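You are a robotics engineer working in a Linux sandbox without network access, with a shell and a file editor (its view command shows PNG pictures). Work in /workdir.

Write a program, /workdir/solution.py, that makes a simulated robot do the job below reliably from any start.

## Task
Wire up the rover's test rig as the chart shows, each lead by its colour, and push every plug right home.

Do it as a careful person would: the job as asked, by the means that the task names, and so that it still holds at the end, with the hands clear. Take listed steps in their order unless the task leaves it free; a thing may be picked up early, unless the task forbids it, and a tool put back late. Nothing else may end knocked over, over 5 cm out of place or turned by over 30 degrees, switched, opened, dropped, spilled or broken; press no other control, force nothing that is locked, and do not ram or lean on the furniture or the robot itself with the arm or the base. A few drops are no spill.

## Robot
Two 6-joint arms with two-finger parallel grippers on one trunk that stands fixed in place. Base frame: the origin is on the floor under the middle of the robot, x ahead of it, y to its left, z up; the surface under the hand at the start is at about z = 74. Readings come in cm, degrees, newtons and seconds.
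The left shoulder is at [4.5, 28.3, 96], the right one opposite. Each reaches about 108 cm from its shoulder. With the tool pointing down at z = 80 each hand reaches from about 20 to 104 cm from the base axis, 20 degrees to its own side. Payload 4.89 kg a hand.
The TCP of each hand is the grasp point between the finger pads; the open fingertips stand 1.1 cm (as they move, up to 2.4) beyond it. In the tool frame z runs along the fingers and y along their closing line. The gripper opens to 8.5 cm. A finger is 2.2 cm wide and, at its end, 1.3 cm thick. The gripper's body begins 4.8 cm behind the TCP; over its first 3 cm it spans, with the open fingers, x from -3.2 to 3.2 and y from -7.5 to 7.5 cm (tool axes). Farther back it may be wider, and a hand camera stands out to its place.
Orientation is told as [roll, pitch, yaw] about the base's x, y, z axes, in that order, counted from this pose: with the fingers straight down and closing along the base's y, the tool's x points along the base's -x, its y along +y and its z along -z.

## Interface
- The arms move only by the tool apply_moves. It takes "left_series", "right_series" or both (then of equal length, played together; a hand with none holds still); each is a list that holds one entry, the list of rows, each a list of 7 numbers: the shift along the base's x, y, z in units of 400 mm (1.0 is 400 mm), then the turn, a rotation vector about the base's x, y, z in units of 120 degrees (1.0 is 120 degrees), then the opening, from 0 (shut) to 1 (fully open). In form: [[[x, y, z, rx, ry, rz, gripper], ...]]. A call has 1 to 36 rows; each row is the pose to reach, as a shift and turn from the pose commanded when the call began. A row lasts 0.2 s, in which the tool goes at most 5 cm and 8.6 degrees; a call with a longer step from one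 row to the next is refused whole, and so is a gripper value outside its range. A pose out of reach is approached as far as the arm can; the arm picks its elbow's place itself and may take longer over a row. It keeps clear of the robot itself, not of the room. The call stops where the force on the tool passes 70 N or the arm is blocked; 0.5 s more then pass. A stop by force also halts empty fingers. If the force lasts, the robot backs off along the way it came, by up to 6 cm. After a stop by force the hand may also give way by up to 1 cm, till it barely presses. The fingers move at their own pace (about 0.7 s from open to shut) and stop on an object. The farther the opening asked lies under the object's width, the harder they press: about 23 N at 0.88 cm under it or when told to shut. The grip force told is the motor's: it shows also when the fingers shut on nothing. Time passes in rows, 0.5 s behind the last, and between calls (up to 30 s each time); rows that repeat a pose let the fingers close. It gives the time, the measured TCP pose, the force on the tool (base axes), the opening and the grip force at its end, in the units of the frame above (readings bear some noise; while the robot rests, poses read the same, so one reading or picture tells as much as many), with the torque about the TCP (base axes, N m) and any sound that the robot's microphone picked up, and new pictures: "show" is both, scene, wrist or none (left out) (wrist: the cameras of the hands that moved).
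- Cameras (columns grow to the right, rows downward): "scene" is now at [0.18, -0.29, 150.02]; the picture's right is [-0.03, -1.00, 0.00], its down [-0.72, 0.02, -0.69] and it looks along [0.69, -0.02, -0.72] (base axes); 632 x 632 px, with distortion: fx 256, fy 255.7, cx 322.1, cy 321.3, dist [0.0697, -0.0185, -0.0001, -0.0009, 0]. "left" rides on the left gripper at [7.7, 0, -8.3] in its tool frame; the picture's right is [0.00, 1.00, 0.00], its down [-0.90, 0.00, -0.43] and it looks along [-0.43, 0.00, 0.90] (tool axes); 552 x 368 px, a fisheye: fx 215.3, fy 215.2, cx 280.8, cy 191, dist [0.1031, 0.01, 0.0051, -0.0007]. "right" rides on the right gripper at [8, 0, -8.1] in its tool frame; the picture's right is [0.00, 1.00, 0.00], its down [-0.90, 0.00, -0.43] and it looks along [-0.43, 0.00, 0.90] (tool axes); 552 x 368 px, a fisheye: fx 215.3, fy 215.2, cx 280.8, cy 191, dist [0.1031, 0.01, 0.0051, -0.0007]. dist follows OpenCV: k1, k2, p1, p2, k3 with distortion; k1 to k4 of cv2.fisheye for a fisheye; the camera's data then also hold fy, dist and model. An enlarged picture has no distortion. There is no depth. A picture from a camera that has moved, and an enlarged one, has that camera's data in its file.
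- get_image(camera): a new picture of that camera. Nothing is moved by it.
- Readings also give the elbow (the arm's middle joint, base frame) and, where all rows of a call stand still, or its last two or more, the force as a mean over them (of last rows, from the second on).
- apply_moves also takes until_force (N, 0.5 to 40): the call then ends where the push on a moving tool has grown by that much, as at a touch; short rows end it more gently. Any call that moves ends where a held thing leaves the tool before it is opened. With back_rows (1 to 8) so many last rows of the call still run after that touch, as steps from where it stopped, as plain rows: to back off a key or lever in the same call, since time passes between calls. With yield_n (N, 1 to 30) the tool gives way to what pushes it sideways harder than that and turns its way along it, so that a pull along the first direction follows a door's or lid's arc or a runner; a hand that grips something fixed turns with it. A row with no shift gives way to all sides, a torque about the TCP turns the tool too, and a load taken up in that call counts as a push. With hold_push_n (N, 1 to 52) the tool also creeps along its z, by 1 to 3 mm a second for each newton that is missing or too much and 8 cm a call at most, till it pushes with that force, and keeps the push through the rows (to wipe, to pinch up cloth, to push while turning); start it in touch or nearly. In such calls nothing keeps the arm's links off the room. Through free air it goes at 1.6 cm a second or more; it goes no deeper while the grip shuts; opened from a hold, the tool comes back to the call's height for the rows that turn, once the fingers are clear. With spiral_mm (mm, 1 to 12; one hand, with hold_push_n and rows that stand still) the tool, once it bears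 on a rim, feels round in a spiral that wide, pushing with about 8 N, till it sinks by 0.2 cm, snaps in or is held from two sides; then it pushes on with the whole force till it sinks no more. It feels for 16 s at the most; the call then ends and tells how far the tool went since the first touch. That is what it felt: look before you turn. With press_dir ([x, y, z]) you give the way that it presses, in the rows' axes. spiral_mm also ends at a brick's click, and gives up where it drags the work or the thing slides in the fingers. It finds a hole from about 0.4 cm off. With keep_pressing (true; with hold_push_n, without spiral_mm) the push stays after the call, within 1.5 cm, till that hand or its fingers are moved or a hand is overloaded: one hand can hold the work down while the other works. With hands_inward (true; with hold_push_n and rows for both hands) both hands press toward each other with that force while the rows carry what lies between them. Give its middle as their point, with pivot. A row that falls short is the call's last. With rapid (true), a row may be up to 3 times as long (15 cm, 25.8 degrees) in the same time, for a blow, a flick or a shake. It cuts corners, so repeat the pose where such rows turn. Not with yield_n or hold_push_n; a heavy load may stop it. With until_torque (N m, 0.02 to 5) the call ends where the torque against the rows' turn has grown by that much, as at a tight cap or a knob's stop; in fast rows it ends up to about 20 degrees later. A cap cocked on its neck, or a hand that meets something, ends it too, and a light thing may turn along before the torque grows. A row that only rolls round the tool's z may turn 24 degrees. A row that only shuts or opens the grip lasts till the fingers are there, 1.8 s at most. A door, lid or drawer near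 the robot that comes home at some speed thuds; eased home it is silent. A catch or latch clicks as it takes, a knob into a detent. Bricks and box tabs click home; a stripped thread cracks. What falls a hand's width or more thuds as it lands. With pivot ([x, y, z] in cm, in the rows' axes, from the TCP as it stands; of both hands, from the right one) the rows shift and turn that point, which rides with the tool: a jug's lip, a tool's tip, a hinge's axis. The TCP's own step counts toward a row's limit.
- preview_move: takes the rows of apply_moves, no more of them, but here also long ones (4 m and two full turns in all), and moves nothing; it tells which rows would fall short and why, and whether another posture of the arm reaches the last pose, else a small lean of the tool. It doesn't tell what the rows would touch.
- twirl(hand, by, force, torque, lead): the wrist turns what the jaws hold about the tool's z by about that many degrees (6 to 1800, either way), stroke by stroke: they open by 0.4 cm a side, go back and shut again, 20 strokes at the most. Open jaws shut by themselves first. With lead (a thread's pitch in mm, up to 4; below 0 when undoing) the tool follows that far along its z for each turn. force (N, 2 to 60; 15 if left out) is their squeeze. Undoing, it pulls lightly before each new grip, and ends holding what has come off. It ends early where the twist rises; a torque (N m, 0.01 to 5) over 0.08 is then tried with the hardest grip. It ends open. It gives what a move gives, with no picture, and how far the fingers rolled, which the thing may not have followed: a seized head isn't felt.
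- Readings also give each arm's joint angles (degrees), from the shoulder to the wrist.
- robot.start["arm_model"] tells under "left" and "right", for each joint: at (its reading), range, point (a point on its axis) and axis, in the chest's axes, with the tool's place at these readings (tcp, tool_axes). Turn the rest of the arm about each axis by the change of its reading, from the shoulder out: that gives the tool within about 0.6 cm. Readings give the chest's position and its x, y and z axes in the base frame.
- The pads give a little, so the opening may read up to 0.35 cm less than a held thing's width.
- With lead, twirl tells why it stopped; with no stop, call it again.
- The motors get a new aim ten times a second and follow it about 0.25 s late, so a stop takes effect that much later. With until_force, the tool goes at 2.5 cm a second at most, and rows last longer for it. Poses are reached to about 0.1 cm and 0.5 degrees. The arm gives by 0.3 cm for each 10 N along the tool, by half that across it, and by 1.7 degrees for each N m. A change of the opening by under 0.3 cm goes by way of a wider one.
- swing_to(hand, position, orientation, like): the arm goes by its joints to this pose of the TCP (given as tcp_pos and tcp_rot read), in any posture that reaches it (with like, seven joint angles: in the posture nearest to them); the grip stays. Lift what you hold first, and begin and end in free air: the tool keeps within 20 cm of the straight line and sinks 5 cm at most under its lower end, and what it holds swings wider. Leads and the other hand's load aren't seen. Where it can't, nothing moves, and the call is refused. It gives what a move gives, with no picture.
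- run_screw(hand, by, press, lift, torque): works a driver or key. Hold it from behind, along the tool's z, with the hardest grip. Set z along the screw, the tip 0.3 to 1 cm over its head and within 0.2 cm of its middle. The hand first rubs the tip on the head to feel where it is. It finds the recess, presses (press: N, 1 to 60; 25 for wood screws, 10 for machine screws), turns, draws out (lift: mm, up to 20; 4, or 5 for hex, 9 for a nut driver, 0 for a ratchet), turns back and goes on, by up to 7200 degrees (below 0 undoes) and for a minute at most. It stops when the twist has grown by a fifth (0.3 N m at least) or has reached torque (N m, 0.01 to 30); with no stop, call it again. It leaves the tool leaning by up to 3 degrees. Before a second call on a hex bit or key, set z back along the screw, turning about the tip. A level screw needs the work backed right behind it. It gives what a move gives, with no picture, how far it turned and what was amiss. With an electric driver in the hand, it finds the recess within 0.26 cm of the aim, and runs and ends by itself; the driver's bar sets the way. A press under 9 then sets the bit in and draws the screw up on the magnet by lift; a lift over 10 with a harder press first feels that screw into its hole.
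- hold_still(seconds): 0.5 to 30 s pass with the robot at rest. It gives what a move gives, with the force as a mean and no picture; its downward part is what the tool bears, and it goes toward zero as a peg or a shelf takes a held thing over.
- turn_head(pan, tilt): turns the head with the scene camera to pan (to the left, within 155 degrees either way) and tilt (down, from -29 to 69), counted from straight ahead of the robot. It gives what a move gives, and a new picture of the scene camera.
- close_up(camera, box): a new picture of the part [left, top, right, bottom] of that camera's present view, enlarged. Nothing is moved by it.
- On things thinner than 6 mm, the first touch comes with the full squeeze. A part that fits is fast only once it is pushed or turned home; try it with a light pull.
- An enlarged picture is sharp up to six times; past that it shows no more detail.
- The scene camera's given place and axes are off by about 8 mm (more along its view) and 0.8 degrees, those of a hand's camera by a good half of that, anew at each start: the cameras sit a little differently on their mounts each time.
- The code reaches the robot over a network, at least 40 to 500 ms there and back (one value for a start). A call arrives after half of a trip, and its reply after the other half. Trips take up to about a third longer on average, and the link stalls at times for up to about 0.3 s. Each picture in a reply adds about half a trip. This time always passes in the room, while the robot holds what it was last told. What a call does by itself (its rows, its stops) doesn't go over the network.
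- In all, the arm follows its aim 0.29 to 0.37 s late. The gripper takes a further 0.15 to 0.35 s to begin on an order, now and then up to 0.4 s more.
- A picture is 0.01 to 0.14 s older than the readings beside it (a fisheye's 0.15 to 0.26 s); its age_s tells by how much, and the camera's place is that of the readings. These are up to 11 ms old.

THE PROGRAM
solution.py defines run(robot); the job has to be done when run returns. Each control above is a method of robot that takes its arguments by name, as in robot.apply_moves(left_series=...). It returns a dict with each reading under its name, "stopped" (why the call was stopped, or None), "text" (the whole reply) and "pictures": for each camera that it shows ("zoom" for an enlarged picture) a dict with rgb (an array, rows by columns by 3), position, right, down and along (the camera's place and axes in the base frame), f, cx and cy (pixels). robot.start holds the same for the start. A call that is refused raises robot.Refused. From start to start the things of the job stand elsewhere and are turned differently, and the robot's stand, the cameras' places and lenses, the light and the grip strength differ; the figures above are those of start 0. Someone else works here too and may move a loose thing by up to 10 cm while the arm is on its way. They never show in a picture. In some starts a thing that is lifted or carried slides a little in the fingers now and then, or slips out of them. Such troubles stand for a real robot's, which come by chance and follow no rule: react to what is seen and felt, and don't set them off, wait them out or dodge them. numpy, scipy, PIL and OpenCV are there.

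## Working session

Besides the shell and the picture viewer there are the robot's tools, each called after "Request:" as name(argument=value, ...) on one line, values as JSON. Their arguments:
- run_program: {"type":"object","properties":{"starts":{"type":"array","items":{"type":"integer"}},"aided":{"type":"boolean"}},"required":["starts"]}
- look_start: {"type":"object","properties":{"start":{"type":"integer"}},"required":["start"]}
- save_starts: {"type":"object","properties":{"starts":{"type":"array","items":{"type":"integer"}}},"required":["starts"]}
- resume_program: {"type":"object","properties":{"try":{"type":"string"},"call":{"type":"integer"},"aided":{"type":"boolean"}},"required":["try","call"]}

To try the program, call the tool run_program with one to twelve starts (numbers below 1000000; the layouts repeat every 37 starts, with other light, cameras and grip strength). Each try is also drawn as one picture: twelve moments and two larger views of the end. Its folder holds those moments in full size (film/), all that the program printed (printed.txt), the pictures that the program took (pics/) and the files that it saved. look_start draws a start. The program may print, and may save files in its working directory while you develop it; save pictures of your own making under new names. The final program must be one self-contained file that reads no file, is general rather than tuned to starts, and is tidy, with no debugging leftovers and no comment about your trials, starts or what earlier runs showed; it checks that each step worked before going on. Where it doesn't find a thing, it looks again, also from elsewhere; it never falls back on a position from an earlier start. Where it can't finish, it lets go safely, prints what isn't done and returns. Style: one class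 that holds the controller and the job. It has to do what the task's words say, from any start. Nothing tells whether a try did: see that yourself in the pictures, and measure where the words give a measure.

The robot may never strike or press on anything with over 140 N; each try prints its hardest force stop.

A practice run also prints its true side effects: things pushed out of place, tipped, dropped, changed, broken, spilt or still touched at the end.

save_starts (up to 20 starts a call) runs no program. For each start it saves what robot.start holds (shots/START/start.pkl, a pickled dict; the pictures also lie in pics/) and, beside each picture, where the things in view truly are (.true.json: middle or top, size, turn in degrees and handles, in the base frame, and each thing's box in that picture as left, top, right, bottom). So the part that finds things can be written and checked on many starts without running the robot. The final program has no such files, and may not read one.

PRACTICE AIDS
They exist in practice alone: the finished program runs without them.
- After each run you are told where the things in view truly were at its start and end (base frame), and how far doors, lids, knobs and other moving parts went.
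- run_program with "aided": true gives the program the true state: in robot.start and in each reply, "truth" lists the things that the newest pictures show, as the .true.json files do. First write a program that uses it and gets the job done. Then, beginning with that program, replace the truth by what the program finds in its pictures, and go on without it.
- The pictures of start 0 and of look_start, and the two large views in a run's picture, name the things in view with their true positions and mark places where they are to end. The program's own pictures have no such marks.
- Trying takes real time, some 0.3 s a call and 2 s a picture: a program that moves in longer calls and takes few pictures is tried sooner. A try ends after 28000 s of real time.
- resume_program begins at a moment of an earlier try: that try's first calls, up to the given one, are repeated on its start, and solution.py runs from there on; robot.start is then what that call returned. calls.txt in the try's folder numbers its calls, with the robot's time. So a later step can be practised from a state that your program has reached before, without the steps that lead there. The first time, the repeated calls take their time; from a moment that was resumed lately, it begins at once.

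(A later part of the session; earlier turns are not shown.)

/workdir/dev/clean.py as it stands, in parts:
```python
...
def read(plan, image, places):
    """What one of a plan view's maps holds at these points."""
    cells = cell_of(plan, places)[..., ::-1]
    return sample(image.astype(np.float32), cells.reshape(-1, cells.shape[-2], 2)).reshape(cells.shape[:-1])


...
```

```bash
cd /workdir; for d in runs/016_start*; do echo $d; cut -c1-260 $d/log.txt; done; ls runs/016_start14; cut -c1-250 runs/015_start14/log.txt | head -30
```

```text
runs/016_start14
   9 c5 sight left True 4 [89.09 11.6  73.97 -0.19] {left:[-0.    0.01 -0.01 -0.   -0.06 -0.08] right:[0. 0. 0. 0. 0. 0.] scene:[0. 0. 0. 0. 0. 0.]}
  12 c7 sight left True 5 [89.47 11.58 74.   -0.28] {left:[-0.01  0.23  0.28  0.1  -0.08 -0.14] right:[0. 0. 0. 0. 0. 0.] scene:[0. 0. 0. 0. 0. 0.]}
  16 c9 sight left True 5 [89.47 11.59 74.06 -0.2 ] {left:[-0.05  0.2   0.24  0.25 -0.21 -0.09] right:[0. 0. 0. 0. 0. 0.] scene:[0. 0. 0. 0. 0. 0.]}
  19 c11 sight left True 3 [89.5  11.59 74.08  0.17] {left:[-0.12  0.25  0.25  0.2  -0.43  0.17] right:[0. 0. 0. 0. 0. 0.] scene:[0. 0. 0. 0. 0. 0.]}
  22 c13 sight left True 3 [89.49 11.58 74.06  0.03] {left:[-0.1   0.25  0.25  0.14 -0.33  0.09] right:[0. 0. 0. 0. 0. 0.] scene:[0. 0. 0. 0. 0. 0.]}
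  25 c15 sight left False 0 [89.49 11.58 74.06  0.03] {left:[-0.1   0.25  0.25  0.14 -0.33  0.09] right:[0. 0. 0. 0. 0. 0.] scene:[0. 0. 0. 0. 0. 0.]}
  34 c18 sight right True 5 [89.49 11.58 74.06  0.04] {left:[-0.1   0.25  0.25  0.15 -0.33  0.09] right:[-0.25  0.28 -0.47  0.1   0.28  0.31] scene:[0. 0. 0. 0. 0. 0.]}
  38 c20 sight right True 5 [89.47 11.56 74.06 -0.01] {left:[-0.12  0.24  0.24  0.15 -0.32  0.06] right:[-0.38  0.47 -0.44 -0.42  0.05  0.25] scene:[0. 0. 0. 0. 0. 0.]}
  41 c22 sight right True 5 [89.46 11.54 74.04 -0.01] {left:[-0.14  0.21  0.25  0.19 -0.33  0.05] right:[-0.29  0.4  -0.5  -0.28  0.32  0.27] scene:[0. 0. 0. 0. 0. 0.]}
  44 c24 sight right True 4 [89.45 11.57 74.02 -0.05] {left:[-0.08  0.23  0.26  0.07 -0.25  0.04] right:[-0.24  0.5  -0.48 -0.59  0.36  0.22] scene:[0. 0. 0. 0. 0. 0.]}
  47 c26 sight right True 3 [89.45 11.56 73.97  0.17] {left:[-0.13  0.11  0.3   0.29 -0.34  0.17] right:[-0.28  0.43 -0.44 -0.49  0.26  0.4 ] scene:[0. 0. 0. 0. 0. 0.]}
  51 c28 sight right True 3 [89.44 11.54 73.95  0.15] {left:[-0.14  0.08  0.31  0.3  -0.34  0.16] right:[-0.29  0.4  -0.43 -0.47  0.26  0.39] scene:[0. 0. 0. 0. 0. 0.]}
  55 c30 sight scene True 10 [89.44 11.54 73.95  0.15] {left:[-0.14  0.08  0.31  0.31 -0.34  0.16] right:[-0.29  0.4  -0.43 -0.47  0.26  0.39] scene:[-0.36  0.06  0.39  0.21  0.29  0.24]}
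  55 c31    pic 15 run
  55 c31 END {GPS unit:0 CAMERA unit:0 GPS:0 CAM:0 RADIO:0 DRIVE:0 POWER:0 RADIO unit:0 DRIVER unit:0 12 V unit:0} ((w [-12.06  10.19   0.65] -4 90) (w [-12.48   4.59   0.65] -4 90) (b [-10.74  21.26   0.65] -31 90) (b [-13.65  16.47   0.65] -31 90) (y [-15.42
runs/016_start16
   9 c5 sight left True 5 [84.15 -3.63 74.   -0.24] {left:[-0.   -0.    0.   -0.   -0.04 -0.05] right:[0. 0. 0. 0. 0. 0.] scene:[0. 0. 0. 0. 0. 0.]}
  12 c7 sight left True 5 [84.45 -3.58 74.01 -0.24] {left:[ 0.03  0.22  0.26 -0.13 -0.09 -0.05] right:[0. 0. 0. 0. 0. 0.] scene:[0. 0. 0. 0. 0. 0.]}
  14 c9 sight left True 5 [84.46 -3.52 73.9  -0.03] {left:[ 0.03  0.08  0.32  0.01 -0.25  0.07] right:[0. 0. 0. 0. 0. 0.] scene:[0. 0. 0. 0. 0. 0.]}
  17 c11 sight left True 3 [84.47 -3.53 73.9   0.22] {left:[-0.01  0.13  0.33 -0.11 -0.34  0.25] right:[0. 0. 0. 0. 0. 0.] scene:[0. 0. 0. 0. 0. 0.]}
  19 c13 sight left True 3 [84.5  -3.54 73.95  0.12] {left:[ 0.04  0.19  0.33 -0.13 -0.21  0.19] right:[0. 0. 0. 0. 0. 0.] scene:[0. 0. 0. 0. 0. 0.]}
  22 c15 sight left True 2 [84.53 -3.54 73.99  0.12] {left:[ 0.03  0.22  0.32 -0.08 -0.27  0.19] right:[0. 0. 0. 0. 0. 0.] scene:[0. 0. 0. 0. 0. 0.]}
  30 c18 sight right True 5 [84.53 -3.54 73.99  0.12] {left:[ 0.03  0.22  0.32 -0.08 -0.27  0.19] right:[-0.17  0.18  0.28  0.07  0.16 -0.06] scene:[0. 0. 0. 0. 0. 0.]}
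  32 c20 sight right True 5 [84.52 -3.53 73.98  0.14] {left:[ 0.03  0.19  0.32 -0.05 -0.28  0.21] right:[-0.22  0.19  0.29 -0.01  0.01 -0.02] scene:[0. 0. 0. 0. 0. 0.]}
  36 c22 sight right True 5 [84.52 -3.51 73.96  0.21] {left:[ 0.05  0.17  0.34 -0.02 -0.29  0.25] right:[-0.22  0.27  0.3  -0.25 -0.01  0.03] scene:[0. 0. 0. 0. 0. 0.]}
  38 c24 sight right True 3 [84.51 -3.53 73.95  0.15] {left:[ 0.03  0.17  0.34 -0.06 -0.27  0.21] right:[-0.18  0.2   0.29 -0.11  0.11 -0.02] scene:[0. 0. 0. 0. 0. 0.]}
  41 c26 sight right True 3 [84.51 -3.54 73.97  0.06] {left:[ 0.03  0.21  0.32 -0.09 -0.24  0.16] right:[-0.18  0.24  0.27 -0.18  0.17 -0.1 ] scene:[0. 0. 0. 0. 0. 0.]}
  44 c28 sight right True 3 [84.5  -3.53 73.96  0.01] {left:[ 0.06  0.19  0.33 -0.11 -0.2   0.15] right:[-0.14  0.21  0.28 -0.15  0.21 -0.14] scene:[0. 0. 0. 0. 0. 0.]}
  47 c30 sight scene True 9 [84.5  -3.53 73.96  0.02] {left:[ 0.06  0.19  0.33 -0.11 -0.2   0.15] right:[-0.14  0.21  0.28 -0.15  0.21 -0.14] scene:[-0.28 -0.19  1.06 -0.12  0.33 -0.44]}
  47 c31    pic 15 run
  47 c31 END {GPS unit:0 CAMERA unit:0 GPS:0 CAM:0 RADIO:0 DRIVE:0 POWER:0 RADIO unit:0 DRIVER unit:0 12 V unit:0} ((w [-10.55  13.53   0.64] -4 90) (w [-11.05   7.93   0.64] -4 90) (b [-4.64 28.22  0.64] -4 90) (b [-5.04 22.62  0.64] -4 90) (y [-12.55 -13.06 
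runs/016_start17
   9 c5 sight left True 4 [79.23  6.16 73.75  0.06] {left:[ 0.    0.07 -0.05  0.02 -0.1  -0.14] right:[0. 0. 0. 0. 0. 0.] scene:[0. 0. 0. 0. 0. 0.]}
  12 c7 sight left True 4 [79.41  6.71 73.85  0.2 ] {left:[ 0.48  0.28 -0.01 -0.1  -0.28 -0.07] right:[0. 0. 0. 0. 0. 0.] scene:[0. 0. 0. 0. 0. 0.]}
  16 c9 sight left True 5 [79.42  6.66 74.01  0.17] {left:[ 0.53  0.41 -0.04 -0.1  -0.04 -0.02] right:[0. 0. 0. 0. 0. 0.] scene:[0. 0. 0. 0. 0. 0.]}
  19 c11 sight left True 3 [79.44  6.66 74.02  0.36] {left:[ 0.52  0.47 -0.03 -0.22 -0.11  0.11] right:[0. 0. 0. 0. 0. 0.] scene:[0. 0. 0. 0. 0. 0.]}
  22 c13 sight left True 3 [79.42  6.65 73.97  0.11] {left:[ 0.52  0.42  0.   -0.19 -0.01 -0.07] right:[0. 0. 0. 0. 0. 0.] scene:[0. 0. 0. 0. 0. 0.]}
  25 c15 sight left True 2 [79.43  6.61 74.    0.09] {left:[ 0.47  0.43 -0.02 -0.13 -0.05 -0.08] right:[0. 0. 0. 0. 0. 0.] scene:[0. 0. 0. 0. 0. 0.]}
  33 c18 sight right True 5 [79.43  6.61 74.    0.1 ] {left:[ 0.48  0.43 -0.02 -0.13 -0.05 -0.07] right:[ 0.18 -0.39  0.53 -0.14  0.12 -0.5 ] scene:[0. 0. 0. 0. 0. 0.]}
  37 c20 sight right True 5 [79.42  6.61 74.    0.1 ] {left:[ 0.47  0.42 -0.02 -0.11 -0.06 -0.07] right:[ 0.15 -0.39  0.56 -0.18  0.04 -0.5 ] scene:[0. 0. 0. 0. 0. 0.]}
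  40 c22 sight right True 5 [79.42  6.61 73.97  0.13] {left:[ 0.46  0.4   0.01 -0.12 -0.07 -0.07] right:[ 0.2  -0.42  0.54 -0.15  0.21 -0.48] scene:[0. 0. 0. 0. 0. 0.]}
  44 c24 sight right True 3 [79.41  6.6  73.95  0.11] {left:[ 0.46  0.38  0.02 -0.12 -0.06 -0.09] right:[ 0.22 -0.42  0.55 -0.2   0.26 -0.49] scene:[0. 0. 0. 0. 0. 0.]}
  47 c26 sight right True 3 [79.41  6.61 73.95  0.17] {left:[ 0.46  0.37  0.02 -0.12 -0.08 -0.05] right:[ 0.21 -0.43  0.56 -0.18  0.21 -0.44] scene:[0. 0. 0. 0. 0. 0.]}
  50 c28 sight right True 3 [79.42  6.59 73.95  0.17] {left:[ 0.44  0.39  0.01 -0.14 -0.09 -0.07] right:[ 0.18 -0.43  0.55 -0.19  0.18 -0.43] scene:[0. 0. 0. 0. 0. 0.]}
  54 c30 sight scene True 10 [79.42  6.59 73.95  0.17] {left:[ 0.44  0.39  0.01 -0.14 -0.09 -0.07] right:[ 0.18 -0.43  0.55 -0.19  0.18 -0.43] scene:[ 0.18 -0.03  0.05 -0.05 -0.2   0.23]}
  54 c31    pic 15 run
  54 c31 END {GPS unit:0 CAMERA unit:0 GPS:0 CAM:0 RADIO:0 DRIVE:0 POWER:0 RADIO unit:0 DRIVER unit:0 12 V unit:0} ((w [-8.23 12.35  0.65] 14 90) (w [-6.85  6.94  0.65] 14 90) (b [-3.98 28.12  0.65] -6 90) (b [-4.5  22.52  0.65] -6 90) (y [-10.9  -12.16   0.65
runs/016_start18
   8 c5 sight left True 5 [74.89 11.07 74.19  0.05] {left:[ 0.   -0.06  0.04 -0.02 -0.07 -0.11] right:[0. 0. 0. 0. 0. 0.] scene:[0. 0. 0. 0. 0. 0.]}
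  11 c7 sight left True 5 [74.49 11.39 74.22  0.13] {left:[ 0.31 -0.22 -0.3  -0.14 -0.1  -0.06] right:[0. 0. 0. 0. 0. 0.] scene:[0. 0. 0. 0. 0. 0.]}
  14 c9 sight left True 5 [74.5  11.43 74.03 -0.11] {left:[ 0.39 -0.34 -0.19 -0.18  0.02 -0.25] right:[0. 0. 0. 0. 0. 0.] scene:[0. 0. 0. 0. 0. 0.]}
  17 c11 sight left True 3 [74.51 11.43 74.04  0.14] {left:[ 0.37 -0.29 -0.19 -0.29 -0.07 -0.07] right:[0. 0. 0. 0. 0. 0.] scene:[0. 0. 0. 0. 0. 0.]}
  19 c13 sight left True 3 [74.54 11.4  74.07 -0.23] {left:[ 0.44 -0.24 -0.18 -0.27  0.16 -0.31] right:[0. 0. 0. 0. 0. 0.] scene:[0. 0. 0. 0. 0. 0.]}
  22 c15 sight left True 2 [74.53 11.39 74.05 -0.17] {left:[ 0.41 -0.27 -0.17 -0.25  0.12 -0.27] right:[0. 0. 0. 0. 0. 0.] scene:[0. 0. 0. 0. 0. 0.]}
  30 c18 sight right True 5 [74.53 11.39 74.05 -0.17] {left:[ 0.41 -0.27 -0.17 -0.25  0.12 -0.27] right:[-0.05 -0.23 -0.17 -0.08  0.14 -0.17] scene:[0. 0. 0. 0. 0. 0.]}
  33 c20 sight right True 5 [74.52 11.42 74.03 -0.09] {left:[ 0.42 -0.31 -0.16 -0.21  0.09 -0.22] right:[-0.16 -0.41 -0.15  0.34 -0.19 -0.07] scene:[0. 0. 0. 0. 0. 0.]}
  36 c22 sight right True 5 [74.52 11.43 74.03 -0.04] {left:[ 0.42 -0.33 -0.16 -0.18  0.07 -0.18] right:[-0.1  -0.28 -0.19 -0.04 -0.05 -0.15] scene:[0. 0. 0. 0. 0. 0.]}
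  39 c24 sight right True 4 [74.53 11.45 74.01 -0.07] {left:[ 0.45 -0.34 -0.14 -0.18  0.1  -0.19] right:[-0.07 -0.19 -0.17 -0.28 -0.01 -0.17] scene:[0. 0. 0. 0. 0. 0.]}
  41 c26 sight right True 3 [74.52 11.45 74.   -0.06] {left:[ 0.45 -0.35 -0.13 -0.17  0.1  -0.19] right:[-0.06 -0.2  -0.17 -0.28 -0.01 -0.15] scene:[0. 0. 0. 0. 0. 0.]}
  44 c28 sight right True 3 [74.51 11.48 73.98 -0.09] {left:[ 0.49 -0.37 -0.11 -0.18  0.13 -0.21] right:[-0.01 -0.22 -0.17 -0.28  0.03 -0.17] scene:[0. 0. 0. 0. 0. 0.]}
  48 c30 sight scene True 8 [74.51 11.48 73.98 -0.09] {left:[ 0.49 -0.37 -0.11 -0.18  0.13 -0.21] right:[-0.01 -0.22 -0.17 -0.28  0.03 -0.17] scene:[ 0.04  0.05 -0.6   0.06 -0.47  0.41]}
  48 c31    pic 15 run
  48 c31 END {GPS unit:0 CAMERA unit:0 GPS:0 CAM:0 RADIO:0 DRIVE:0 POWER:0 RADIO unit:0 DRIVER unit:0 12 V unit:0} ((w [-8.07  8.01  0.62] 2 90) (w [-7.86  2.41  0.62] 2 90) (b [-6.2  25.11  0.62] 0 90) (b [-6.19 19.51  0.62] 0 90) (y [-10.43 -14.84   0.62] 15
001_sight.pkl
002_sight.pkl
003_sight.pkl
004_sight.pkl
005_sight.pkl
006_sight.pkl
007_sight.pkl
008_sight.pkl
009_sight.pkl
010_sight.pkl
011_sight.pkl
012_sight.pkl
013_sight.pkl
014_sight.pkl
015_run.pkl
calls.txt
film
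film.png
log.txt
pics
printed.txt
solution.py
   9 c5 sight left False 0 [91.24 11.74 74.   -3.  ] {left:[0. 0. 0. 0. 0. 0.] right:[0. 0. 0. 0. 0. 0.] scene:[0. 0. 0. 0. 0. 0.]}
  25 c15 sight left False 0 [92.02  6.98 77.23 10.14] {left:[-6.64  1.45 -0.36  1.73 -6.31  8.14] right:[0. 0. 0. 0. 0. 0.] scene:[0. 0. 0. 0. 0. 0.]}
  35 c18 sight right False 0 [92.02  6.98 77.23 10.14] {left:[-6.64  1.45 -0.36  1.73 -6.31  8.14] right:[0. 0. 0. 0. 0. 0.] scene:[0. 0. 0. 0. 0. 0.]}
  38 c20 sight right False 0 [92.02  6.98 77.23 10.14] {left:[-6.64  1.45 -0.36  1.73 -6.31  8.14] right:[0. 0. 0. 0. 0. 0.] scene:[0. 0. 0. 0. 0. 0.]}
  41 c22 sight right False 0 [92.02  6.98 77.23 10.14] {left:[-6.64  1.45 -0.36  1.73 -6.31  8.14] right:[0. 0. 0. 0. 0. 0.] scene:[0. 0. 0. 0. 0. 0.]}
  44 c24 sight right False 0 [92.02  6.98 77.23 10.14] {left:[-6.64  1.45 -0.36  1.73 -6.31  8.14] right:[0. 0. 0. 0. 0. 0.] scene:[0. 0. 0. 0. 0. 0.]}
  47 c26 sight right False 0 [92.02  6.98 77.23 10.14] {left:[-6.64  1.45 -0.36  1.73 -6.31  8.14] right:[0. 0. 0. 0. 0. 0.] scene:[0. 0. 0. 0. 0. 0.]}
  50 c28 sight right False 0 [92.02  6.98 77.23 10.14] {left:[-6.64  1.45 -0.36  1.73 -6.31  8.14] right:[0. 0. 0. 0. 0. 0.] scene:[0. 0. 0. 0. 0. 0.]}
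  61 c33 sight left False 0 [91.24 11.74 74.   -3.  ] {left:[-6.64  1.45 -0.36  1.73 -6.31  8.14] right:[0. 0. 0. 0. 0. 0.] scene:[0. 0. 0. 0. 0. 0.]}
  65 c35 sight left False 0 [91.24 11.74 74.   -3.  ] {left:[-6.64  1.45 -0.36  1.73 -6.31  8.14] right:[0. 0. 0. 0. 0. 0.] scene:[0. 0. 0. 0. 0. 0.]}
  68 c37 sight left False 0 [91.24 11.74 74.   -3.  ] {left:[-6.64  1.45 -0.36  1.73 -6.31  8.14] right:[0. 0. 0. 0. 0. 0.] scene:[0. 0. 0. 0. 0. 0.]}
  71 c39 sight left False 0 [91.24 11.74 74.   -3.  ] {left:[-6.64  1.45 -0.36  1.73 -6.31  8.14] right:[0. 0. 0. 0. 0. 0.] scene:[0. 0. 0. 0. 0. 0.]}
  74 c41 sight left False 0 [91.24 11.74 74.   -3.  ] {left:[-6.64  1.45 -0.36  1.73 -6.31  8.14] right:[0. 0. 0. 0. 0. 0.] scene:[0. 0. 0. 0. 0. 0.]}
  78 c43 sight left False 0 [91.24 11.74 74.   -3.  ] {left:[-6.64  1.45 -0.36  1.73 -6.31  8.14] right:[0. 0. 0. 0. 0. 0.] scene:[0. 0. 0. 0. 0. 0.]}
  88 c48 sight left False 0 [91.24 11.74 74.   -3.  ] {left:[-6.64  1.45 -0.36  1.73 -6.31  8.14] right:[0. 0. 0. 0. 0. 0.] scene:[0. 0. 0. 0. 0. 0.]}
  92 c50 sight left False 0 [91.24 11.74 74.   -3.  ] {left:[-6.64  1.45 -0.36  1.73 -6.31  8.14] right:[0. 0. 0. 0. 0. 0.] scene:[0. 0. 0. 0. 0. 0.]}
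  95 c52 sight left False 0 [91.24 11.74 74.   -3.  ] {left:[-6.64  1.45 -0.36  1.73 -6.31  8.14] right:[0. 0. 0. 0. 0. 0.] scene:[0. 0. 0. 0. 0. 0.]}
  98 c54 sight left False 0 [91.24 11.74 74.   -3.  ] {left:[-6.64  1.45 -0.36  1.73 -6.31  8.14] right:[0. 0. 0. 0. 0. 0.] scene:[0. 0. 0. 0. 0. 0.]}
 101 c56 sight left False 0 [91.24 11.74 74.   -3.  ] {left:[-6.64  1.45 -0.36  1.73 -6.31  8.14] right:[0. 0. 0. 0. 0. 0.] scene:[0. 0. 0. 0. 0. 0.]}
 104 c58 sight left False 0 [91.24 11.74 74.   -3.  ] {left:[-6.64  1.45 -0.36  1.73 -6.31  8.14] right:[0. 0. 0. 0. 0. 0.] scene:[0. 0. 0. 0. 0. 0.]}
 116 c63 sight left False 0 [91.  11.5 74.   0. ] {left:[-6.64  1.45 -0.36  1.73 -6.31  8.14] right:[0. 0. 0. 0. 0. 0.] scene:[0. 0. 0. 0. 0. 0.]}
 119 c65 sight left False 0 [91.  11.5 74.   0. ] {left:[-6.64  1.45 -0.36  1.73 -6.31  8.14] right:[0. 0. 0. 0. 0. 0.] scene:[0. 0. 0. 0. 0. 0.]}
 122 c67 sight left False 0 [91.  11.5 74.   0. ] {left:[-6.64  1.45 -0.36  1.73 -6.31  8.14] right:[0. 0. 0. 0. 0. 0.] scene:[0. 0. 0. 0. 0. 0.]}
 126 c69 sight left False 0 [91.  11.5 74.   0. ] {left:[-6.64  1.45 -0.36  1.73 -6.31  8.14] right:[0. 0. 0. 0. 0. 0.] scene:[0. 0. 0. 0. 0. 0.]}
 129 c71 sight left False 0 [91.  11.5 74.   0. ] {left:[-6.64  1.45 -0.36  1.73 -6.31  8.14] right:[0. 0. 0. 0. 0. 0.] scene:[0. 0. 0. 0. 0. 0.]}
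 132 c73 sight left False 0 [91.  11.5 74.   0. ] {left:[-6.64  1.45 -0.36  1.73 -6.31  8.14] right:[0. 0. 0. 0. 0. 0.] scene:[0. 0. 0. 0. 0. 0.]}
 136 c75    pic 1 run
 136 c75 END {GPS unit:0 CAMERA unit:0 GPS:0 CAM:0 RADIO:0 DRIVE:0 POWER:0 RADIO unit:0 DRIVER unit:0 12 V unit:0} ((w [-13.65  10.2    0.6 ] -4 90) (w [-14.05   4.6    0.6 ] -4 90) (b [-12.36  21.27   0.6 ] -31 90) (b [-15.26  16.47   0.6 ] -31 90) 
```

```bash
cd /workdir/dev; cat story.py | head -40; python3 acts.py 015_start8 0:16 | cut -c1-200; python3 story.py 015_start8 0:14
```

```text
exec(open('/workdir/dev/tl.py').read())
import glob
def ortho(v,low=(-27,-38),high=(4,30),cell=.14,z=.65):
    g=points(np.arange(low[0],high[0],cell)[:,None],np.arange(low[1],high[1],cell),z)
    return np.clip(sample(v['rgb'],project(v,g))[::-1,::-1]*1.4,0,255).astype(np.uint8)
if __name__=='__main__':
    F=sorted(glob.glob('/workdir/runs/%s/*_survey.pkl'%sys.argv[1]))+glob.glob('/workdir/runs/%s/*_run.pkl'%sys.argv[1])
    F=eval('F[%s]'%sys.argv[2]) if len(sys.argv)>2 else F
    sheet([ortho(lv(f)) for f in F],'/workdir/dev/o.png',cols=4,labels=[f.split('/')[-1][:3] for f in F])
1 (DRIVER unit) g[-8.62 -6.5 ] y-12 s0.78 {} hov{yellow:[0. 0.34]} way [0. 0. 0.] brush=T pT1.82 HOME
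6 (DRIVE) g[-7.62 -1.38] y21 s0.79 {} hov{} pT1.81 HOME
10 (POWER) r[-8.12 -28. ] y-15 s0.82 {} hov{} pT1.81 HOME
14 (12 V unit) r[-9.5 -33.12] y-45 s0.82 {} hov{} pT1.80 HOME
18 (RADIO) y[-2.5 -15.5] y-30 s0.77 {} hov{yellow:[0. 0.27]} hem TOW pT0.19 tow=None
20 (RADIO) y[-6.88 -13.12] y-18 s0.80 {} hov{yellow:[0. 0.17]} pT1.81 HOME
24 (RADIO unit) y[-2.75 -19.12] y-9 s0.80 {} hov{green:[0. 0.34]} hem TOW pT0.26 tow=None
26 (RADIO unit) y[-2.88 -22.25] y-24 s0.62 {} hov{green:[0.75 2.24]} hem TOW pT0.26 tow=None
28 (RADIO unit) y[-3.62 -23.38] y-30 s0.69 {} hov{green:[1.96 0.51]} hem TOW pT0.06 tow=None
30 (RADIO unit) y[-3.62 -23.5 ] y-30 s0.67 {} hov{green:[1.76 0.5 ]} hem way [-1.5 2.75 0. ] brush=T pF2.62
33 (RADIO unit) y[-3.5 -23.38] y-27 s0.65 {} hov{green:[2.13 0.6 ]} hem TOW pT0.28 tow=None
35 (RADIO unit) y[-3.75 -25. ] y-27 s0.66 {} hov{green:[0. 2.29]} hem TOW pT0.24 tow=None
37 (RADIO unit) y[-2.38 -26.12] y-36 s0.76 {} hov{red:[0. 0.6] green:[0. 0.14]} hem TOW pF1.05 tow=None
39 (RADIO unit) y[-2.38 -26.12] y-36 s0.76 {} hov{red:[0. 0.46] green:[0. 0.17]} hem way [ 0.5 -2.5 0. ] brush=F
41 (RADIO unit) y[-2.38 -26.12] y-36 s0.76 {} hov{red:[0. 0.5] green:[0. 0.16]} hem TOW pT0.01 tow=None
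43 (GPS) w[-7.38 5.25] y-12 s0.79 {GPS unit:0.28} hov{} pT1.81 HOME
```

View /workdir/dev/o.png

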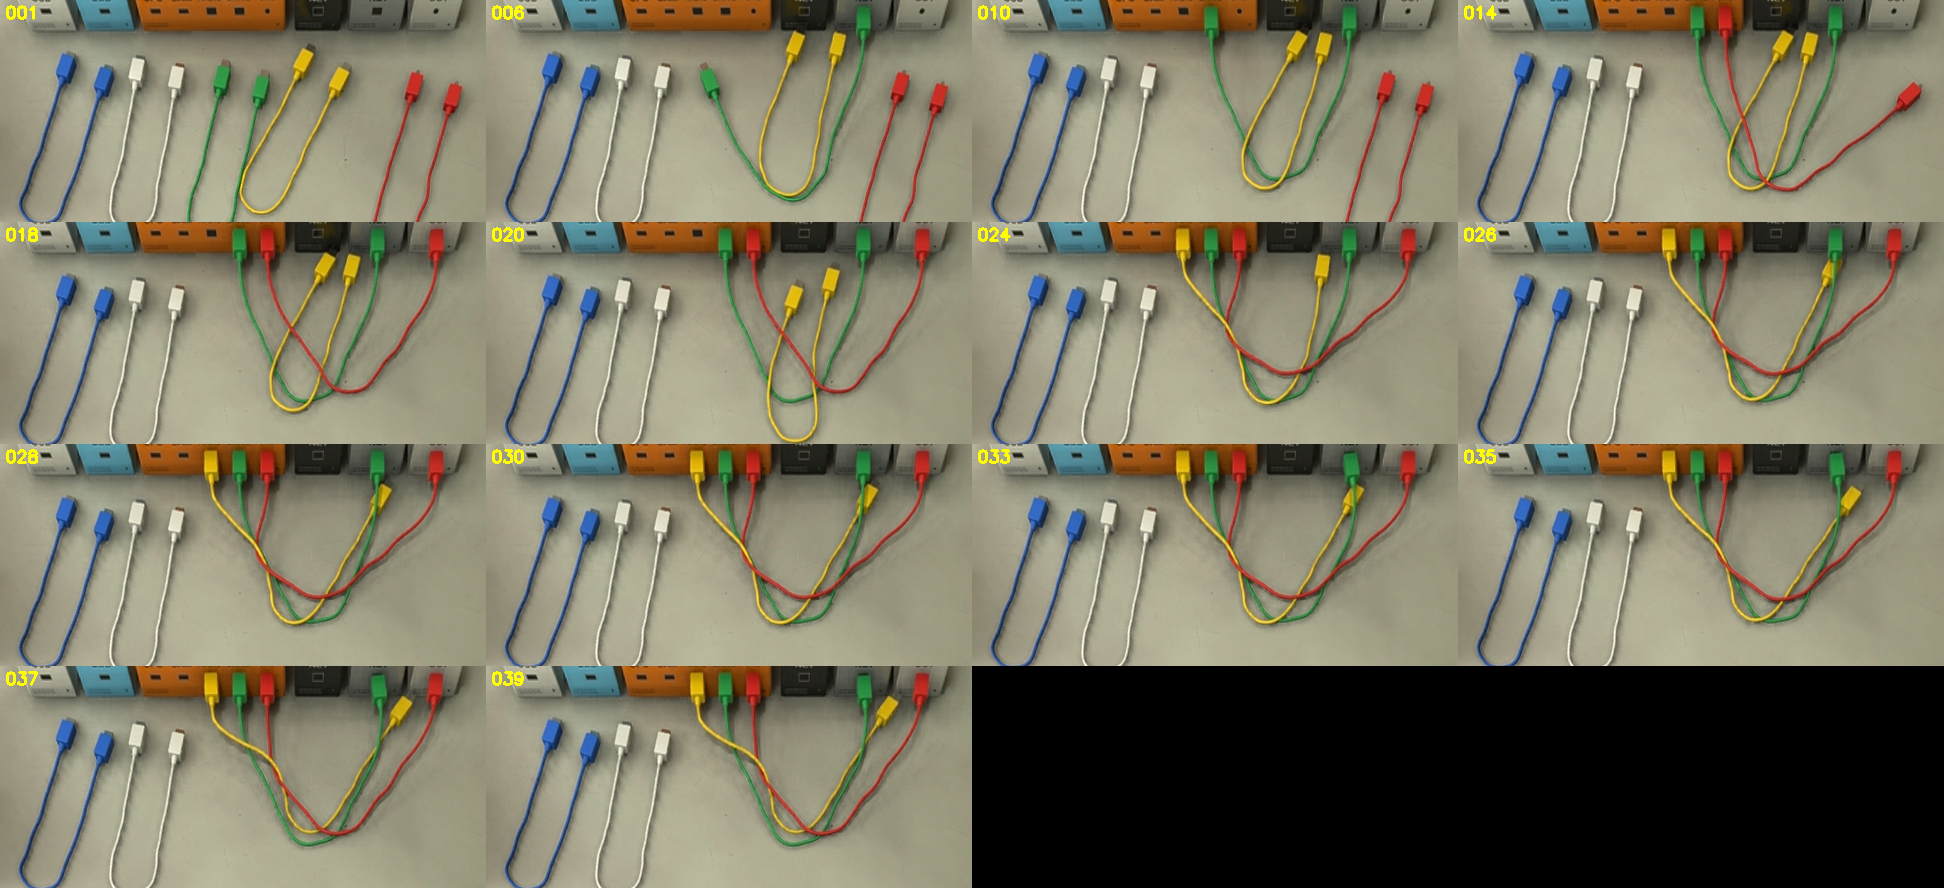

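```bash
cd /workdir/dev; cat tl.py; for d in ../runs/015_start* ../runs/016_start*; do grep -m1 -E "survey 0|END" $d/log.txt | python3 -c "
import sys,re
l=sys.stdin.read()
print('$d'[8:], ' '.join('%s%.0f,%.0f'%(c,float(x),float(y)) for c,x,y in re.findall(r'([wbygr]) ?\[ *(-?[\d.]+) +(-?[\d.]+)',l)))"; done; python3 acts.py 015_start4 0:22 | cut -c1-170
```

```text
import sys; sys.path.insert(0,'/workdir/dev')
from lib import pk,lv,files,sheet
exec(open('/workdir/dev/head.py').read()); exec(open('/workdir/dev/see.py').read())
np.set_printoptions(precision=2,suppress=True,linewidth=200)
def old(f):
    v=lv(f); rig=v['rig']-[0,0,2.9,0]; w=from_rig(v,rig); R=turn(yaw=rig[3])
    w['plugs']=[]
    for t in v['truth'] or []:
        if t['name'].endswith(' plug'):
            c=t['name'].split()[0]; y=t['yaw']+90
            w['plugs'].append(dict(colour=c,yaw=y-rig[3],place=(np.array(t['centre'])+turn(yaw=y)[:,0]*(0.5-TIP[c]/2)-rig[:3])@R,t=t))
    w['tcp']={h:((p-rig[:3])@R,R.T@A) for h,(p,A) in v['tcp'].items()}
    return w
RGB={'white':(255,255,255),'blue':(60,110,255),'yellow':(255,230,0),'green':(0,220,60),'red':(255,40,40)}
def tintim(plan): return np.clip(sum(plan['tint'][c][...,None]*np.array(RGB[c]) for c in RGB),0,255).astype(np.uint8)
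def drawplug(im,plan,p,col=(255,0,255),k=1):
    R=turn(yaw=p['yaw']); q=cell_of(plan,p['place']+np.array([[-1.5,-.9,.65],[1.5,-.9,.65],[2.3,0,.65],[1.5,.9,.65],[-1.5,.9,.65]])@R.T)
    cv2.polylines(im,[np.int32(np.round(((q[:,::-1]+.5)*k-.5)*16))],True,col,1,cv2.LINE_AA,4)
def drawfit(v,p,col=(255,0,255),gain=1.5):
    im=np.clip(v['rgb']*gain,0,255).astype(np.uint8); e=plug_edges(); A=p['axes']
    core=p['place']+e[:,:3]@A.T; n=np.cross(e[:,3:6]@A.T,core-v['position']); n*=(np.sign((n*(e[:,6:9]@A.T)).sum(-1))/np.linalg.norm(n,axis=-1))[:,None]
    for q in project(v,core+n*e[:,9:]): cv2.circle(im,tuple(np.int32(q*16)),24,col,-1,cv2.LINE_AA,4)
    return im
015_start1 r-12,-24 r-13,-30 y-11,-14 y-12,-20 g-8,-3 g-9,-8 b-9,27 b-9,22 w-5,10 w-6,4
015_start10 r-18,-17 r-17,-22 y-16,-5 y-17,-10 g-4,-7 g-4,-12 b-8,28 b-8,22 w-9,11 w-8,5
015_start12 r-10,-25 r-12,-30 y-12,-12 y-10,-17 g-8,-0 g-7,-6 b-12,24 b-13,18 w-13,10 w-11,5
015_start13 r-5,-23 r-6,-29 y-6,-12 y-4,-16 g-7,-1 g-7,-6 b-18,14 b-18,8 w-9,12 w-9,6
015_start14 w-14,10 w-14,5 b-12,21 b-15,16 y-17,-12 y-15,-18 g-11,-2 g-10,-8 r-9,-29 r-8,-34
015_start2 r-14,-22 r-12,-27 y-8,-15 y-7,-21 g-9,-4 g-12,-9 b-10,22 b-10,17 w-6,10 w-7,4
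015_start3 r-7,-28 r-11,-33 y-13,-12 y-12,-17 g-9,1 g-10,-5 b-7,23 b-8,18 w-7,11 w-9,6
015_start4 r-6,-29 r-4,-34 y-10,-15 y-9,-20 g-10,-3 g-11,-9 b-5,26 b-4,20 w-11,10 w-8,5
015_start6 r-5,-28 r-4,-34 y-8,-14 y-7,-19 g-6,2 g-5,-3 b-6,23 b-8,18 w-5,12 w-6,7
015_start7 r-4,-26 r-5,-31 y-14,-14 y-16,-17 g-5,-9 g-5,-14 b-13,14 b-15,9 w-5,10 w-7,4
015_start8 r-8,-28 r-10,-33 y-5,-12 y-8,-18 g-7,-1 g-9,-6 b-6,21 b-7,15 w-6,11 w-7,5
015_start9 r-15,-26 r-14,-32 y-5,-11 y-5,-16 g-6,3 g-6,-3 b-14,20 b-14,16 w-10,9 w-14,4
016_start14 w-12,10 w-12,5 b-11,21 b-14,16 y-15,-12 y-14,-18 g-9,-2 g-8,-8 r-8,-29 r-6,-34
016_start16 w-11,14 w-11,8 b-5,28 b-5,23 y-13,-13 y-13,-19 g-5,3 g-7,-3 r-9,-29 r-7,-34
016_start17 w-8,12 w-7,7 b-4,28 b-4,23 y-11,-12 y-11,-18 g-7,1 g-5,-4 r-6,-22 r-7,-28
016_start18 w-8,8 w-8,2 b-6,25 b-6,20 y-10,-15 y-9,-20 g-5,-2 g-6,-8 r-6,-25 r-5,-30
1 (DRIVE) g[-10. -3.38] y-12 s0.80 {} hov{} pT1.77 HOME
5 (RADIO) y[-10.12 -15.12] y15 s0.76 {} hov{green:[0. 0.94]} way [0. 0. 0.] brush=T pT1.81 HOME
10 (RADIO unit) y[-8. -20.25] y-30 s0.77 {DRIVER unit:0.26} hov{} pT1.77 <F8.50 STOP> HOME
14 (DRIVER unit) g[-7.5 -11.38] y-9 s0.79 {} hov{yellow:[0. 4.58]} way [0. 0. 0.] brush=T pT1.82 <F8.20 STOP> HOME
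19 (POWER) r[-6. -28.62] y18 s0.81 {} hov{} pT1.80 HOME
23 (12 V unit) r[-4. -33.62] y-39 s0.80 {} hov{} pT1.80 <F8.50 STOP> HOME
27 (CAM) b[-4.38 19.88] y6 s0.83 {GPS:0.17} hov{} pT1.78 HOME
31 (CAMERA unit) b[-4.75 25.25] y27 s0.85 {} hov{} pT1.82 <F8.30 STOP> HOME
35 (GPS unit) w[-11.12 9.38] y33 s0.85 {} hov{} pT1.82 <F6.60 STOP> HOME
39 (GPS) w[-6.88 -2.25] y24 s0.78 {} hov{yellow:[0. 4.7] green:[0. 5.13]} hem TOW pT0.44 tow=None
41 (GPS) w[-7. -2.12] y27 s0.78 {} hov{yellow:[0. 5.13] green:[0. 5.26]} hem TOW pT0.44 tow=None
43 (GPS) w[-7. -1.88] y33 s0.79 {} hov{yellow:[0. 4.86] green:[0. 4.64]} hem TOW pT0.33 tow=None
45 (GPS) w[-6.88 -1.75] y36 s0.79 {} hov{yellow:[0. 4.76] green:[0. 4.48]} hem way [ 2.5 -1. 0. ] brush=F
47 (GPS) w[-7.12 -1.88] y33 s0.80 {} hov{yellow:[0. 4.59] green:[0. 4.54]} hem TOW pT0.32 tow=None
49 (GPS) w[-7. -1.75] y36 s0.84 {} hov{yellow:[0. 4.18] green:[0. 4.19]} way [-1.5 -3. 0. ] brush=T pT0.73
52 (GPS) w[-6. -0.62] y-177 s0.49 {} hov lost TOW pF1.05 tow=None
54 (GPS) w[-6. -0.62] y-177 s0.50 {} hov lost TOW pF1.09 tow=None
56 (GPS) w[-6. -0.62] y-177 s0.50 {} hov lost TOW pF1.08 tow=None
58 (GPS) w[-6. -0.5] y-180 s0.49 {} hov lost TOW pF1.07 tow=None
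60 (GPS) w[-6. -0.38] y177 s0.50 {} hov lost TOW pF1.08 tow=None
62 (GPS) w[-6. -0.25] y174 s0.49 {} hov lost TOW pF1.08 tow=None
64
```

```bash
cd /workdir/dev; python3 story.py 015_start4 0:16; cp o.png o4.png; python3 story.py 015_start12 0:16
```

```text
(no output)
```

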